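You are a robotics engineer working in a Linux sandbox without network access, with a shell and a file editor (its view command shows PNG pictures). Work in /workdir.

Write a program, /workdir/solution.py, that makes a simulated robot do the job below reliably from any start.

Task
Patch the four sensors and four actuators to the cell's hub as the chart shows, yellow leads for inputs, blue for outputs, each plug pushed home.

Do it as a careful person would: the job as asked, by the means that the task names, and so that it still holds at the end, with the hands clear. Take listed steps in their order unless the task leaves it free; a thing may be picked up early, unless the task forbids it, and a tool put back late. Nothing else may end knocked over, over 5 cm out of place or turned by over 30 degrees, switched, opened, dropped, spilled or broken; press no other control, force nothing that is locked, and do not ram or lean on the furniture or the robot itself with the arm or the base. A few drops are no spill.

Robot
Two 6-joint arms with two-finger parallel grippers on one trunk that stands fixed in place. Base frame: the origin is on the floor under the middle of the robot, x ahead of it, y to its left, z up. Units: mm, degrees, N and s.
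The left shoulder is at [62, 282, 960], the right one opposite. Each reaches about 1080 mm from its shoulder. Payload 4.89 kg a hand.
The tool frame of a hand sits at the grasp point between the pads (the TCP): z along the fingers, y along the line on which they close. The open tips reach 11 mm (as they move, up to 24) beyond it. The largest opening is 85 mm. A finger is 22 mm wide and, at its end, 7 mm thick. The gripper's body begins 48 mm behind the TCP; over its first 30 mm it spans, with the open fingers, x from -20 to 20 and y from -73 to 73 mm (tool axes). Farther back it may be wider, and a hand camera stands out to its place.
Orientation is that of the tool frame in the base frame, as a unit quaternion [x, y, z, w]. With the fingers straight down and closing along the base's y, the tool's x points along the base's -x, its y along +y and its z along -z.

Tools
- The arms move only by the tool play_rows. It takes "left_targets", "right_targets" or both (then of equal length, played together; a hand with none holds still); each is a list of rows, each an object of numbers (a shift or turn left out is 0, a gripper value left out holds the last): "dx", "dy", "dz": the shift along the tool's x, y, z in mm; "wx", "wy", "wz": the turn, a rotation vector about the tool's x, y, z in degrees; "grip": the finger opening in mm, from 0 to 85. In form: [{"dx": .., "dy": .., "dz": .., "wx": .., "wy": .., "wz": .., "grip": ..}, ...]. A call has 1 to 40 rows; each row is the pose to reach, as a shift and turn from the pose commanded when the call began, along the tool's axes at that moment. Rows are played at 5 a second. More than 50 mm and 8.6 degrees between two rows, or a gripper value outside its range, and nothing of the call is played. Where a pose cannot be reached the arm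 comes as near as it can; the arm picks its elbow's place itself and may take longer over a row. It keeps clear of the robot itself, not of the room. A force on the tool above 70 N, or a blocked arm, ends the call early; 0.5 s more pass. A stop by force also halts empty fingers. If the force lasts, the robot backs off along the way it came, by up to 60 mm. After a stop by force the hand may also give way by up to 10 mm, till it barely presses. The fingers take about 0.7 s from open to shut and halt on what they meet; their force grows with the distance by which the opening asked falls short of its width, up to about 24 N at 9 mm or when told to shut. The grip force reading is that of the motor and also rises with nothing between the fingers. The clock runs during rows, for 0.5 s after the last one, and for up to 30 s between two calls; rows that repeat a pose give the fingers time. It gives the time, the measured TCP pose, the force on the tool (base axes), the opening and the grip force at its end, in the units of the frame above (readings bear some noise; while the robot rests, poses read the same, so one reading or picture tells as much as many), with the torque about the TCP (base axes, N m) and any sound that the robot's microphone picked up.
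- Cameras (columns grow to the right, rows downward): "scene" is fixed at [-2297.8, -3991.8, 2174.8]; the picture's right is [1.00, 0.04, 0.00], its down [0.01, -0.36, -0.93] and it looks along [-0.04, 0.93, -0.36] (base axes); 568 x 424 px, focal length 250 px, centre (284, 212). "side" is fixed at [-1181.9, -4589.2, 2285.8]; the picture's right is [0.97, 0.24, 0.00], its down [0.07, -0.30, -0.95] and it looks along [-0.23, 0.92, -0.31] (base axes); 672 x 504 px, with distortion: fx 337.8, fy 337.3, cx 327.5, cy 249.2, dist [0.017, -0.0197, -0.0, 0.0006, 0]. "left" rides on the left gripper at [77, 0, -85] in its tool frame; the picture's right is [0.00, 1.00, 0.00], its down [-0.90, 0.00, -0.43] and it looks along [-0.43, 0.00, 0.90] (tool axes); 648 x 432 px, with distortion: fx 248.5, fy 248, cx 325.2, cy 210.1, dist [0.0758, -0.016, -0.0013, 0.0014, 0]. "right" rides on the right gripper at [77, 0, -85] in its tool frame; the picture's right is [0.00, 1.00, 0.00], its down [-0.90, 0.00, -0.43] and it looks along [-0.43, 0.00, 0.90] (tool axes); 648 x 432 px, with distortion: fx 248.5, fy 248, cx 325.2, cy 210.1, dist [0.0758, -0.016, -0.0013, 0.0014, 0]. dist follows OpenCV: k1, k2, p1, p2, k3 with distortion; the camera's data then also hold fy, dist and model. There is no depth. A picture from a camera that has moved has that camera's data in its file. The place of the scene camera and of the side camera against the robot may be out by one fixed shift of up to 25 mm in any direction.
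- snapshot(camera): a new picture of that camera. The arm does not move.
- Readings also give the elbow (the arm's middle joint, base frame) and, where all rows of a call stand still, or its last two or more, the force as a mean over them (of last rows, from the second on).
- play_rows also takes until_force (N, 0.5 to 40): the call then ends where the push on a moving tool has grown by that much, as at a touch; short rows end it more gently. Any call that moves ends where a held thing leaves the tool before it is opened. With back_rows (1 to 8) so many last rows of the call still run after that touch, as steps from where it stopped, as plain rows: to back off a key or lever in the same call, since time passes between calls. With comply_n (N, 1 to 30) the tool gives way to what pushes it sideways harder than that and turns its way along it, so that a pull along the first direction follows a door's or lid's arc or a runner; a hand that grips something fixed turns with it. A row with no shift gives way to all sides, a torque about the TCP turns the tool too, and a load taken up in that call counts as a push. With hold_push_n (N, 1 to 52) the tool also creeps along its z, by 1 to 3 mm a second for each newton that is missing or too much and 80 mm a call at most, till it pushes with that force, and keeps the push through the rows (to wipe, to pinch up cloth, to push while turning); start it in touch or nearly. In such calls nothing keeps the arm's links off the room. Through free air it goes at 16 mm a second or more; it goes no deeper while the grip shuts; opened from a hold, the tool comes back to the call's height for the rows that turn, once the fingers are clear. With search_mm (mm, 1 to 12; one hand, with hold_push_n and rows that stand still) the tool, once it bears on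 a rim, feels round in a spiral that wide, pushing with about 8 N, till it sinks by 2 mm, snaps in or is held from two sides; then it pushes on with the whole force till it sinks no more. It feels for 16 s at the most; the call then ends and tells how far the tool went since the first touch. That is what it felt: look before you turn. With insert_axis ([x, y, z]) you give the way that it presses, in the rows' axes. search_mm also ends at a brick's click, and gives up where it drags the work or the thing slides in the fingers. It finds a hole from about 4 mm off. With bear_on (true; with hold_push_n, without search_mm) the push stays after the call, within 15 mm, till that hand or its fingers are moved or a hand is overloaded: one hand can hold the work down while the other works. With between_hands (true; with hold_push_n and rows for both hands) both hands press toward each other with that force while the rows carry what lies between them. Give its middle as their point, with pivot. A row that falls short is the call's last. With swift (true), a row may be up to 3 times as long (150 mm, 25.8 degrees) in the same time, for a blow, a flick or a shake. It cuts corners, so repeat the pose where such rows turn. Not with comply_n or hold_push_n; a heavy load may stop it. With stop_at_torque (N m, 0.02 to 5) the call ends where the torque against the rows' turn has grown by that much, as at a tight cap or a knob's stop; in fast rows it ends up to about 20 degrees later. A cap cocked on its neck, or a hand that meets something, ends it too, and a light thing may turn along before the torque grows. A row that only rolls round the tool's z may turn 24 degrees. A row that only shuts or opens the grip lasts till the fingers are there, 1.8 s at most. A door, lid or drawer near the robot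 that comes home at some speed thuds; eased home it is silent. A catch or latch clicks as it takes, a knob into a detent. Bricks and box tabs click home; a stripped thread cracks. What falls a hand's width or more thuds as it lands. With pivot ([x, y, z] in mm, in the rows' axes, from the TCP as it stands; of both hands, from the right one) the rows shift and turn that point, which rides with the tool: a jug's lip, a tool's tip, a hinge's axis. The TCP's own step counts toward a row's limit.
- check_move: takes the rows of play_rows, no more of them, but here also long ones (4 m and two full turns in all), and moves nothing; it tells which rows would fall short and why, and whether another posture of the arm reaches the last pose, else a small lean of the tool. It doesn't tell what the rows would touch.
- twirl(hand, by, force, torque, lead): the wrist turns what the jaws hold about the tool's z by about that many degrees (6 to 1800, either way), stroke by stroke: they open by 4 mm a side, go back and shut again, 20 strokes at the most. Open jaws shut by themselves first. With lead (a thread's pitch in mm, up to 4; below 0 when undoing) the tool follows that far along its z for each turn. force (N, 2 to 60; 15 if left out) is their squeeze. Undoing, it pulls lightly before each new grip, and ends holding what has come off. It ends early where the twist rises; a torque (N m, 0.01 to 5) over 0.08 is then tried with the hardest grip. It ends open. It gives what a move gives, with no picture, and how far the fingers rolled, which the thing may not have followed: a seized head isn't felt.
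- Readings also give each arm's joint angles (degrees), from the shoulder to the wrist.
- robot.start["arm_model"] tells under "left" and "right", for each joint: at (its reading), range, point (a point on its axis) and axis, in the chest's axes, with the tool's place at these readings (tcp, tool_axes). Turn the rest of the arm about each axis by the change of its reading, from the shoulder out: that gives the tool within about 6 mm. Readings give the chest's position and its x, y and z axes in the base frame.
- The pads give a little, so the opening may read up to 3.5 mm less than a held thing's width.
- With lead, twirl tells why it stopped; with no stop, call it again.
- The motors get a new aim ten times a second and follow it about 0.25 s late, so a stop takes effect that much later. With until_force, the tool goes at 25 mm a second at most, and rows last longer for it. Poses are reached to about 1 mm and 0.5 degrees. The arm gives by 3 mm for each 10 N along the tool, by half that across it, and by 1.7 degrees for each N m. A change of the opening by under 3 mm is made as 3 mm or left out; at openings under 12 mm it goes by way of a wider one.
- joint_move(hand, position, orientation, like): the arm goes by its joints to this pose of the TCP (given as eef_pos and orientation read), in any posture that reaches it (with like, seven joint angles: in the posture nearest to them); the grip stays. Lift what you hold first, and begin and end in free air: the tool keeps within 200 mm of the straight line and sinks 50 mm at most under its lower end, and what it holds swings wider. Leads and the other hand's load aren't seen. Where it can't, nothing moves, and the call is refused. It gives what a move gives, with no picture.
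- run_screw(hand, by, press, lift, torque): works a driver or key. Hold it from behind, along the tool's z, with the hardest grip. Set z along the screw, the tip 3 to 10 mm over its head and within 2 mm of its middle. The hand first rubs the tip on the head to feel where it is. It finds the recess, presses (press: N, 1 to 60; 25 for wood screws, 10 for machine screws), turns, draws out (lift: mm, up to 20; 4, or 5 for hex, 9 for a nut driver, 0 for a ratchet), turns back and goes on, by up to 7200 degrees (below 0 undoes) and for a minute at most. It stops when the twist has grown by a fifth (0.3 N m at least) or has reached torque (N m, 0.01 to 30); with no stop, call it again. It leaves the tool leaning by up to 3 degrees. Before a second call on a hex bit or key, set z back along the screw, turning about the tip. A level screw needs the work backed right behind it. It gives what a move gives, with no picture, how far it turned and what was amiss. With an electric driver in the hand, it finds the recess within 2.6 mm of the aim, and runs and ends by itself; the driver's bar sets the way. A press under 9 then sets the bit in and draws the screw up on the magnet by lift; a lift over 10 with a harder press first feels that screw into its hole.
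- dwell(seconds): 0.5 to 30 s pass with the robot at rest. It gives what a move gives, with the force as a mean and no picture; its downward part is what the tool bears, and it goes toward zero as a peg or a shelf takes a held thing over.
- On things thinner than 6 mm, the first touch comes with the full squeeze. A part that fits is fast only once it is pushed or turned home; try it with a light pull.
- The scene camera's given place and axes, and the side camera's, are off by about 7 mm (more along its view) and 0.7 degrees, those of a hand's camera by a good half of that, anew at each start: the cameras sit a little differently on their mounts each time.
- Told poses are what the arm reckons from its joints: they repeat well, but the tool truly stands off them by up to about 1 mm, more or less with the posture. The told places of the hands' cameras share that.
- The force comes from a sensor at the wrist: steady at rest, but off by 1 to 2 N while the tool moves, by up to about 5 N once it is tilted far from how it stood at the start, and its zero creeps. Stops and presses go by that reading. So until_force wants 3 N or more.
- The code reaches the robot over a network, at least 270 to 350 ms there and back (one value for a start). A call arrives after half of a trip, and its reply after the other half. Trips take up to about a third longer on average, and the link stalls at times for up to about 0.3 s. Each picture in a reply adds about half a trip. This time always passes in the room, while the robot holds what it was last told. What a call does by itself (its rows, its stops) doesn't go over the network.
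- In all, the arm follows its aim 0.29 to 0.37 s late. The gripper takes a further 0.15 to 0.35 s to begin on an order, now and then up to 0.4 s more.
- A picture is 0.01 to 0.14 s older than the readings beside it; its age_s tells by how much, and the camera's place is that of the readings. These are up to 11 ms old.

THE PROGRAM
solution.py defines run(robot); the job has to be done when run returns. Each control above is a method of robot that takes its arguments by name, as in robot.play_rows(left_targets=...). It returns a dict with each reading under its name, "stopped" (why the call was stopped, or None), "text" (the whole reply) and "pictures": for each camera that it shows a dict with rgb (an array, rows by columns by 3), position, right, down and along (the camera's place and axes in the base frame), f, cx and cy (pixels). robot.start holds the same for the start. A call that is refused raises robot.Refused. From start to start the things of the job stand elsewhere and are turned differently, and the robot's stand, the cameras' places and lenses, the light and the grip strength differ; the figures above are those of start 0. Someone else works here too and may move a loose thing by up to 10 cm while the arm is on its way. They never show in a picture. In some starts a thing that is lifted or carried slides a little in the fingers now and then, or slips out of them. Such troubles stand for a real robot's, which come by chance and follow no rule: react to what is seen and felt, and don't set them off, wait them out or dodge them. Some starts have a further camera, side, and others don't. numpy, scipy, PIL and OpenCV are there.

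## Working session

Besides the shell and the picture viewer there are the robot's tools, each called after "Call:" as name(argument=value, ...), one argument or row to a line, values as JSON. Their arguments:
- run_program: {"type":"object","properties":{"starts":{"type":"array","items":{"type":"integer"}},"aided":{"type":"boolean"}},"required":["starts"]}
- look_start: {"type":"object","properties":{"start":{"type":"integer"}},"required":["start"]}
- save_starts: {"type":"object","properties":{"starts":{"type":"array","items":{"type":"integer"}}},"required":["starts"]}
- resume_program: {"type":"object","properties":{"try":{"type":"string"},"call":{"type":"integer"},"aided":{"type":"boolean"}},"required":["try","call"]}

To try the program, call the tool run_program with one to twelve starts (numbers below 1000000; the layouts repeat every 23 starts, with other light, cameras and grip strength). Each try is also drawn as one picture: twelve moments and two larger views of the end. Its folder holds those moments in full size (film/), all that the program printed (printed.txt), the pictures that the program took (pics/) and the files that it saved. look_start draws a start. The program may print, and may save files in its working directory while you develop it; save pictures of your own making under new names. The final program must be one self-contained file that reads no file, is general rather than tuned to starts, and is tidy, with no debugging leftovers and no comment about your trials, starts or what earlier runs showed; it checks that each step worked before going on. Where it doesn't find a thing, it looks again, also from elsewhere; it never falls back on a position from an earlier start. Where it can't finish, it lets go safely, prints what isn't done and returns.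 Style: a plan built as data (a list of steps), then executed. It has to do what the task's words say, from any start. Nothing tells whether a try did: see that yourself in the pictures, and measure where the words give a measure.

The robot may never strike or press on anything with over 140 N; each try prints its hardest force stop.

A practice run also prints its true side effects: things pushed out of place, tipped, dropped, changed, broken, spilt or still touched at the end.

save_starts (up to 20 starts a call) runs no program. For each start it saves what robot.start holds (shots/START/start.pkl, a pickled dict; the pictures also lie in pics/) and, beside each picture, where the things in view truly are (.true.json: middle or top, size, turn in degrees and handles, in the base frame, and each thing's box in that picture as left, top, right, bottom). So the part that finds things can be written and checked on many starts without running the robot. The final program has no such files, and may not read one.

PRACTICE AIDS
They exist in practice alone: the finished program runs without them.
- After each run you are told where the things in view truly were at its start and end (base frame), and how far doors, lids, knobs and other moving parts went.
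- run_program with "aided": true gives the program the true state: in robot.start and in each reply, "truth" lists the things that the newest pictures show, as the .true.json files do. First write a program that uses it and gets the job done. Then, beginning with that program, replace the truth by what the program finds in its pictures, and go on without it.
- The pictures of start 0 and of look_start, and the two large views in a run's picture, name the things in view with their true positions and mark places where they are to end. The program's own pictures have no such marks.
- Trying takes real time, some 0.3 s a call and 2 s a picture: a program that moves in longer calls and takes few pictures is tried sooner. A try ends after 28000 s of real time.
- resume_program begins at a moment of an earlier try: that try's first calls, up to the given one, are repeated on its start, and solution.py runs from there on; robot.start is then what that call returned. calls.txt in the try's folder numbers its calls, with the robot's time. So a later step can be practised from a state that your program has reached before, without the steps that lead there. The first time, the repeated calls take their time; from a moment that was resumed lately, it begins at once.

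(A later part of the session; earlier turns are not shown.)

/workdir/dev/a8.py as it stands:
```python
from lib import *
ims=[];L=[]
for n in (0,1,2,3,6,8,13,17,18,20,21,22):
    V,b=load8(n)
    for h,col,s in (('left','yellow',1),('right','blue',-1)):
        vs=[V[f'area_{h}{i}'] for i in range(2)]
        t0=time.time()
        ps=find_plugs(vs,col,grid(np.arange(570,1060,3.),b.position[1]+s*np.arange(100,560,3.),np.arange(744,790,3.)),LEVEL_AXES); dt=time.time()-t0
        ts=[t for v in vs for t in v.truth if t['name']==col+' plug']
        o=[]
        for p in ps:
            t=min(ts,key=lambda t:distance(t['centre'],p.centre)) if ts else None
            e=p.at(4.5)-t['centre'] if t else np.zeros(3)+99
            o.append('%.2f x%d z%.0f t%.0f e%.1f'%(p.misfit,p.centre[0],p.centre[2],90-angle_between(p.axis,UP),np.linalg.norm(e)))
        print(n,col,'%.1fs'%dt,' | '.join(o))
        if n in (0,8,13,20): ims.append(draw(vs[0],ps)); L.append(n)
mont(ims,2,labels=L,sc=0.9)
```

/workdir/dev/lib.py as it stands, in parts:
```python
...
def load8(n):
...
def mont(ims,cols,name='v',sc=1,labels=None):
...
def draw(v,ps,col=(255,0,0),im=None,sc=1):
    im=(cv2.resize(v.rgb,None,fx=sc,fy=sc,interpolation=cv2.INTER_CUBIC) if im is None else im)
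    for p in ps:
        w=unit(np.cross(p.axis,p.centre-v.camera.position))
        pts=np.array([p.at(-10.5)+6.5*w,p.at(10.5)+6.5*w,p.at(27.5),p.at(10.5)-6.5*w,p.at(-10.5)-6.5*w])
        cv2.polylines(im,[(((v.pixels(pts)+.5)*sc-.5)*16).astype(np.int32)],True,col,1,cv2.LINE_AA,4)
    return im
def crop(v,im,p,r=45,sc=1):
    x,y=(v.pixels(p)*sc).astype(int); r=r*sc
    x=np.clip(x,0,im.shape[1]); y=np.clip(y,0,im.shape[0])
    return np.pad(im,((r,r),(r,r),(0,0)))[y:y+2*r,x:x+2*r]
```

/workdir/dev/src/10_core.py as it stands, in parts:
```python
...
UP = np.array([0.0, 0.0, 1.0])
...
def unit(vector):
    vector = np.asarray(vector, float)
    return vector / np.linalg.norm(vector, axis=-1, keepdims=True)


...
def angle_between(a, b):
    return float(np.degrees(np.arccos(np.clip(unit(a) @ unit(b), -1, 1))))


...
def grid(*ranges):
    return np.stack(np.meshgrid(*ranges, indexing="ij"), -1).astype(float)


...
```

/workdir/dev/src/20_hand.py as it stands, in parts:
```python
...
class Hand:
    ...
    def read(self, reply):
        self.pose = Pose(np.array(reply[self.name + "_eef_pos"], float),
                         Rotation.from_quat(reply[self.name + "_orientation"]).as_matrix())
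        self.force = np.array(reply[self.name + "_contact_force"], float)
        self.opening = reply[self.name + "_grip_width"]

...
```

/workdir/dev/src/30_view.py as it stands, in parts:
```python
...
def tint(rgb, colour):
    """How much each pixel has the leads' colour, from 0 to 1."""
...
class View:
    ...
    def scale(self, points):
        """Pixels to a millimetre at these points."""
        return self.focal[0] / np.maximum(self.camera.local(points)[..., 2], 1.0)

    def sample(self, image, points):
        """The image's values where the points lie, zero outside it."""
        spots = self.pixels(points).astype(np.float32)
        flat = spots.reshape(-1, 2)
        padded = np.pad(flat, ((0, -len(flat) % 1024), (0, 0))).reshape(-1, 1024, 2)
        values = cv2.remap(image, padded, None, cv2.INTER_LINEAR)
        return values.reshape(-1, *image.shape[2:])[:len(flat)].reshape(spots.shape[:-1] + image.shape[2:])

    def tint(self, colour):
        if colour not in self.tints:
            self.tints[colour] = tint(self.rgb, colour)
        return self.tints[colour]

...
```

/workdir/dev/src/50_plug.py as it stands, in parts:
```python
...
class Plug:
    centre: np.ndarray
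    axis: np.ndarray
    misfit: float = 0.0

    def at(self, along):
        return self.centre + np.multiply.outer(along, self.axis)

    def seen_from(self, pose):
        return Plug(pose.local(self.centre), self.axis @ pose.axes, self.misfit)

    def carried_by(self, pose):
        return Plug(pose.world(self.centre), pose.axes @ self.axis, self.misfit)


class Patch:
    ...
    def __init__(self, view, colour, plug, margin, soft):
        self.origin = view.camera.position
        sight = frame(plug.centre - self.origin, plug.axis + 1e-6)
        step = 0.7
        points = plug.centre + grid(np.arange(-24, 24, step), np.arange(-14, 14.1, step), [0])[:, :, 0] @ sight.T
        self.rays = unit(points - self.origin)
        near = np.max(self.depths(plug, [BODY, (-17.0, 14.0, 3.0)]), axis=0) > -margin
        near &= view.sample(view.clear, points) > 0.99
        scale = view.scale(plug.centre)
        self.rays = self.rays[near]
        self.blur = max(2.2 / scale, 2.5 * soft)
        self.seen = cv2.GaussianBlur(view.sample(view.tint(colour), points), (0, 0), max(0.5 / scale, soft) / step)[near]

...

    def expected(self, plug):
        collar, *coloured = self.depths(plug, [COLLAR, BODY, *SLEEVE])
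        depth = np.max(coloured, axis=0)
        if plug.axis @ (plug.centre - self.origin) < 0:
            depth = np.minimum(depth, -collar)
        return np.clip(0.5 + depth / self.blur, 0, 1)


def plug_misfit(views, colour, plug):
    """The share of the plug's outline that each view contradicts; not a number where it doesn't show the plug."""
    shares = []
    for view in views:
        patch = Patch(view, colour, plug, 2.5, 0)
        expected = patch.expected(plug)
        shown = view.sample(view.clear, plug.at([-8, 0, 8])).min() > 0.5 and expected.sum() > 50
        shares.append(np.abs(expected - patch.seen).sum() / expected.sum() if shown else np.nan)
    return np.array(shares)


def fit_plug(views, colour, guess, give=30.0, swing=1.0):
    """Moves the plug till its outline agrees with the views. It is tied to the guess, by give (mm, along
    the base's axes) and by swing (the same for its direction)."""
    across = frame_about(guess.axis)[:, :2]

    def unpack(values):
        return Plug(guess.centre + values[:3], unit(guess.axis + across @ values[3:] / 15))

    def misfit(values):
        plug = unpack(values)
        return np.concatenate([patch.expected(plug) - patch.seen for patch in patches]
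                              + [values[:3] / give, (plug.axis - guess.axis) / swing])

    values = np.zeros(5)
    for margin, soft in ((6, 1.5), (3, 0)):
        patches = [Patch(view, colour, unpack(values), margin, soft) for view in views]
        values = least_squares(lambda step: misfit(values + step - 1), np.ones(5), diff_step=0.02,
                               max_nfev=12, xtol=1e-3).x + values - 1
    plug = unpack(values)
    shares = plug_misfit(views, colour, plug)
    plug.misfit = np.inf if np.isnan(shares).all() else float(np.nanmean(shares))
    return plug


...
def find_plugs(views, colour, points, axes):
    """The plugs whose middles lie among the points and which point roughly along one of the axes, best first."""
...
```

View /workdir/view/v.png

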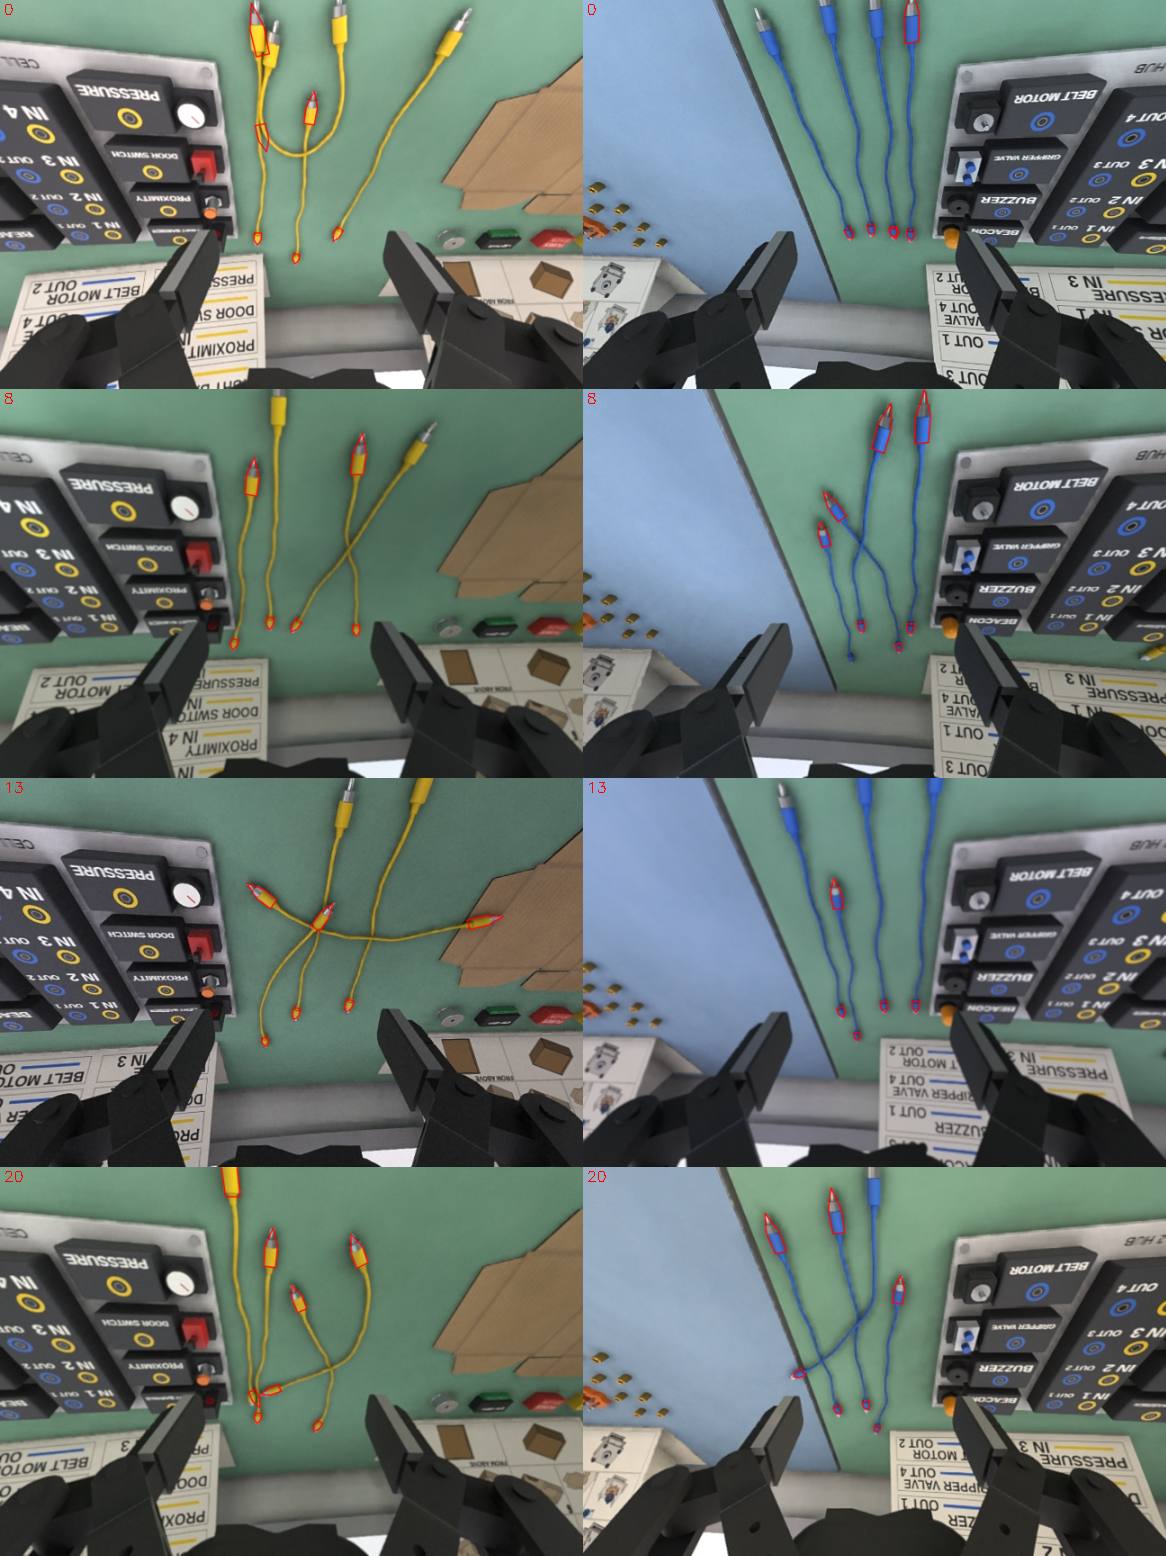

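```bash
cd /workdir/dev; python3 - <<'EOF'
s=open('src/50_plug.py').read()
s=s.replace("""    misfit: float = 0.0

""","""    misfit: float = 0.0

""")
s=s.replace("        scale = view.scale(plug.centre)\n        self.rays = self.rays[near]\n        self.blur = max(2.2 / scale, 2.5 * soft)\n        self.seen = cv2.GaussianBlur(view.sample(view.tint(colour), points), (0, 0), max(0.5 / scale, soft) / step)[near]",
"        self.pixel = 1 / view.scale(plug.centre)\n        self.rays = self.rays[near]\n        soft = max(soft, 0.8 * self.pixel)\n        self.blur = 2.8 * soft\n        self.seen = cv2.GaussianBlur(view.sample(view.tint(colour), points), (0, 0), soft / step)[near]")
s=s.replace("    def expected(self, plug):\n","    def expected(self, plug, swell):\n        \"\"\"The plug's colour along each ray, where it spreads by swell pixels beyond the outline.\"\"\"\n")
s=s.replace("return np.clip(0.5 + depth / self.blur, 0, 1)","return np.clip(0.5 + (depth + swell * self.pixel) / self.blur, 0, 1)")
s=s.replace("def plug_misfit(views, colour, plug):","def plug_misfit(views, colour, plug, swell=0.0):").replace("expected = patch.expected(plug)\n","expected = patch.expected(plug, swell)\n")
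s=s.replace("across @ values[3:] / 15","across @ values[3:5] / 15")
s=s.replace("[patch.expected(plug) - patch.seen for patch in patches]","[patch.expected(plug, values[5]) - patch.seen for patch in patches]")
s=s.replace("(plug.axis - guess.axis) / swing])","(plug.axis - guess.axis) / swing, values[5:]])")
s=s.replace("values = np.zeros(5)","values = np.zeros(6)").replace("np.ones(5), diff_step","np.ones(6), diff_step")
s=s.replace("shares = plug_misfit(views, colour, plug)\n","shares = plug_misfit(views, colour, plug, values[5]); plug.swell=values[5]\n")
open('src/50_plug.py','w').write(s)
EOF
sed -i "s/o.append('%.2f x%d z%.0f t%.0f e%.1f'%(p.misfit,/o.append('%.2f s%.1f x%d z%.0f t%.0f e%.1f'%(p.misfit,p.swell,/; s/for n in (0,1,2,3,6,8,13,17,18,20,21,22)/for n in (0,6,13,20)/" a8.py; python3 a8.py
cat > a9.py <<'EOF'
from lib import *
ims=[];L=[]
for n in (0,1,2,3,13,20):
    V,b=load8(n); A=V['close0'].hand; col='yellow' if A=='left' else 'blue'; s=1 if A=='left' else -1
    Hc=np.array([720,s*min(s*b.position[1]+280,370),850.]); sp=np.arange(-60,61,2.5)
    for tag in 'BA':
        vs=[V[f'catch{tag}{i}'] for i in range(5)]
        p=find_plugs(vs[1:3],col,Hc+grid(sp,sp,sp),[-UP])[0]; p0=find_plugs(vs[0:2],col,Hc+grid(sp,sp,sp),[-UP])[0]
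        q=p.seen_from(vs[4].tool); print(n,tag,'%.2f'%p.misfit,'agree',p.centre-p0.centre,'%.1f'%angle_between(p.axis,p0.axis),'inhand',q.centre,q.axis)
        q=Plug(q.centre*[1,0,1],unit(q.axis*[1,0,1]))
        for k in (f'catch{tag}4',f'over{tag}',f'over{tag}2'):
            v=V[k]; r=fit_plug([v],col,q.carried_by(v.tool),give=1.0,swing=0.02); rr=r.seen_from(v.tool)
            print('     ',rr.centre-q.centre,'along %.2f'%((rr.centre-q.centre)@q.axis),rr.axis,'%.2f %.1f'%(r.misfit,r.swell))
            if k[-1]!='2':
                im=draw(v,[r],sc=3); e=cv2.resize(v.clear,None,fx=3,fy=3,interpolation=0); e=cv2.morphologyEx(e,cv2.MORPH_GRADIENT,np.ones((2,2)))>0; im[e]=(0,255,255)
                ims.append(crop(v,im,r.centre,r=50,sc=3)); L.append(f'{n}{k}')
mont(ims[:16],4,labels=L)
EOF
python3 a9.py
```

```text
0 yellow 1.9s 0.06 s3.0 x670 z746 t9 e2.9 | 0.11 s0.2 x728 z746 t1 e1.4 | 0.13 s-0.1 x960 z746 t-1 e1.6 | 0.13 s-0.1 x950 z746 t2 e2.4 | 0.14 s-0.1 x1030 z746 t-1 e2.1 | 0.35 s0.0 x754 z742 t1 e66.7 | 0.38 s0.4 x689 z744 t-11 e29.9
0 blue 1.1s 0.07 s-0.2 x647 z747 t4 e1.3 | 0.11 s-0.4 x939 z746 t0 e0.7 | 0.11 s-0.5 x953 z746 t-1 e0.7 | 0.11 s-0.5 x944 z746 t1 e0.8 | 0.12 s-0.5 x951 z746 t1 e0.6 | 0.26 s-1.4 x893 z789 t4 e67.7
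6 yellow 1.0s 0.08 s0.1 x692 z746 t1 e1.1 | 0.09 s0.1 x673 z747 t2 e2.1 | 0.12 s-0.1 x756 z747 t1 e1.6 | 0.13 s-0.2 x948 z746 t-1 e1.2 | 0.13 s-0.2 x995 z746 t-1 e1.2 | 0.14 s-0.3 x1056 z746 t0 e1.3 | 0.14 s-0.3 x972 z746 t0 e1.8 | 0.38 s-0.6 x906 z744 t8 e68.8
6 blue 1.0s 0.08 s-0.3 x661 z746 t3 e1.2 | 0.08 s-0.3 x668 z746 t3 e0.6 | 0.10 s-0.5 x729 z746 t2 e1.0 | 0.14 s-0.7 x950 z746 t-2 e1.1 | 0.14 s-0.8 x964 z746 t1 e1.3 | 0.15 s-0.8 x971 z746 t1 e1.0 | 0.16 s-0.8 x1031 z746 t-2 e0.4
13 yellow 1.2s 0.10 s0.5 x764 z748 t-4 e3.7 | 0.10 s-0.0 x737 z746 t1 e2.0 | 0.12 s-0.2 x933 z746 t-1 e0.7 | 0.13 s-0.2 x954 z746 t-1 e0.3 | 0.14 s-0.3 x1045 z746 t-1 e1.1 | 0.16 s0.8 x765 z750 t-8 e6.0
13 blue 0.8s 0.10 s-0.2 x735 z746 t2 e149.9 | 0.14 s-0.6 x933 z747 t1 e1.5 | 0.14 s-0.5 x936 z746 t-0 e56.0 | 0.14 s-0.6 x955 z746 t1 e141.0 | 0.15 s-0.6 x1038 z746 t2 e158.3
20 yellow 1.5s 0.09 s0.4 x701 z747 t2 e1.7 | 0.10 s0.3 x698 z747 t4 e1.7 | 0.10 s1.6 x938 z746 t-7 e5.7 | 0.11 s0.2 x640 z749 t7 e3.9 | 0.12 s-0.1 x923 z748 t-1 e3.3 | 0.12 s0.3 x756 z747 t2 e1.7 | 0.13 s-0.0 x1002 z747 t-2 e2.5 | 0.13 s-0.1 x1039 z747 t0 e3.1
20 blue 1.0s 0.09 s-0.4 x658 z747 t5 e105.3 | 0.09 s-0.4 x675 z747 t3 e152.3 | 0.11 s-0.6 x741 z747 t3 e1.6 | 0.13 s-0.5 x879 z747 t-7 e207.5 | 0.13 s-0.8 x961 z747 t-2 e81.6 | 0.15 s-0.8 x978 z746 t-2 e98.9 | 0.15 s-0.9 x1040 z747 t-1 e1.4
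0 B 0.09 agree [2.02 5.02 0.27] 1.2 inhand [-2.64  0.75 13.94] [ 0.58 -0.03  0.81]
      [0.42 0.37 0.32] along 0.50 [ 0.58 -0.01  0.81] 0.08 -0.4
      [0.76 0.09 0.31] along 0.70 [ 0.58 -0.    0.81] 0.13 -1.0
      [0.26 1.22 0.09] along 0.22 [ 0.58 -0.01  0.81] 0.12 0.4
0 A 0.10 agree [-0.04 -0.31 -0.11] 0.9 inhand [-1.85 -0.59 15.01] [0.66 0.01 0.75]
      [ 0.14 -0.16  0.38] along 0.38 [0.66 0.   0.75] 0.05 -0.5
      [0.1  0.04 0.12] along 0.16 [ 0.66 -0.    0.75] 0.04 -0.1
      [0.14 0.1  0.13] along 0.19 [0.66 0.   0.75] 0.04 -0.1
1 B 0.11 agree [0.33 0.52 1.44] 1.2 inhand [-2.48 -0.3  14.32] [ 0.6  -0.02  0.8 ]
      [0.43 1.28 0.68] along 0.81 [0.59 0.04 0.8 ] 0.25 -1.1
      [-0.8   0.15 -1.09] along -1.35 [0.59 0.   0.8 ] 0.18 3.3
      [0.79 1.45 0.36] along 0.76 [0.6  0.03 0.8 ] 0.30 1.3
1 A 0.11 agree [ 0.09 -0.05  0.11] 0.8 inhand [-2.31  0.49 15.31] [ 0.63 -0.    0.78]
      [0.4  0.16 0.54] along 0.67 [ 0.62 -0.    0.78] 0.07 -1.0
      [0.06 0.53 0.13] along 0.14 [ 0.63 -0.01  0.78] 0.06 -0.2
      [0.09 0.51 0.14] along 0.16 [ 0.63 -0.01  0.78] 0.06 -0.2
2 B 0.08 agree [ 0.24 -0.7   0.48] 0.4 inhand [-2.94  1.04 14.82] [0.6 0.  0.8]
      [ 0.2  -0.21  0.05] along 0.16 [ 0.6  -0.01  0.8 ] 0.05 -0.5
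      [-0.23  0.35 -0.24] along -0.33 [ 0.61 -0.01  0.8 ] 0.22 -0.4
      [-0.16 -0.34  0.05] along -0.06 [ 0.6  -0.01  0.8 ] 0.22 -0.8
2 A 0.09 agree [-0.11  0.68 -0.37] 0.6 inhand [-3.08  0.11 15.28] [0.61 0.02 0.79]
      [ 0.24 -0.07  0.12] along 0.24 [0.61 0.   0.79] 0.04 -0.5
      [ 0.04 -0.31  0.17] along 0.16 [0.62 0.   0.79] 0.05 -0.4
      [ 0.07 -0.24  0.16] along 0.17 [0.62 0.   0.79] 0.05 -0.3
3 B 0.10 agree [ 0.02 -0.14  0.08] 2.1 inhand [-2.86  0.06 14.01] [ 0.57 -0.03  0.82]
      [ 0.22 -0.19  0.49] along 0.53 [ 0.57 -0.    0.82] 0.15 -0.8
      [0.5  0.34 1.53] along 1.54 [0.57 0.03 0.82] 0.36 -2.6
      [0.55 0.48 1.44] along 1.50 [0.57 0.03 0.82] 0.39 -2.5
3 A 0.11 agree [ 0.1   0.21 -0.04] 1.6 inhand [-2.58  0.66 14.87] [ 0.62 -0.01  0.79]
      [0.22 0.   0.39] along 0.44 [0.62 0.   0.79] 0.11 -0.9
      [0.26 0.03 0.03] along 0.19 [ 0.62 -0.    0.79] 0.08 -0.5
      [ 0.31 -0.07  0.16] along 0.32 [ 0.62 -0.    0.79] 0.07 -0.6
13 B 0.12 agree [ 0.42  0.72 -0.14] 1.4 inhand [-2.93  1.83 13.62] [ 0.56 -0.03  0.83]
      [0.83 0.85 0.92] along 1.22 [0.56 0.01 0.83] 0.15 -1.5
      [-0.58  0.34 -0.57] along -0.79 [0.56 0.   0.83] 0.22 2.2
      [-0.49  0.54 -0.57] along -0.75 [0.56 0.01 0.83] 0.27 2.0
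13 A 0.11 agree [0.02 0.32 0.11] 0.1 inhand [-3.42  1.3  14.96] [ 0.63 -0.01  0.78]
      [0.32 0.67 0.46] along 0.56 [0.63 0.   0.78] 0.10 -0.9
      [0.09 1.03 0.22] along 0.23 [0.63 0.   0.78] 0.14 -0.5
      [0.15 0.97 0.19] along 0.24 [0.63 0.   0.78] 0.15 -0.5
20 B 0.10 agree [ 0.85  2.08 -2.13] 2.1 inhand [-2.13 -0.31 15.26] [0.62 0.   0.79]
      [ 0.55 -0.09  0.41] along 0.67 [ 0.62 -0.    0.79] 0.09 -0.8
      [-0.17  0.31 -0.34] along -0.37 [0.62 0.   0.78] 0.16 1.3
      [-0.6   0.55 -0.59] along -0.83 [ 0.62 -0.    0.79] 0.16 2.2
20 A 0.10 agree [-0.15 -0.48 -0.35] 1.2 inhand [-2.59  0.13 15.55] [ 0.61 -0.02  0.79]
      [ 0.35 -0.07  0.05] along 0.25 [0.61 0.   0.8 ] 0.04 -0.6
      [ 0.35 -0.02  0.06] along 0.26 [0.61 0.   0.79] 0.04 -0.6
      [ 0.33 -0.18  0.08] along 0.26 [ 0.61 -0.    0.79] 0.05 -0.5
```

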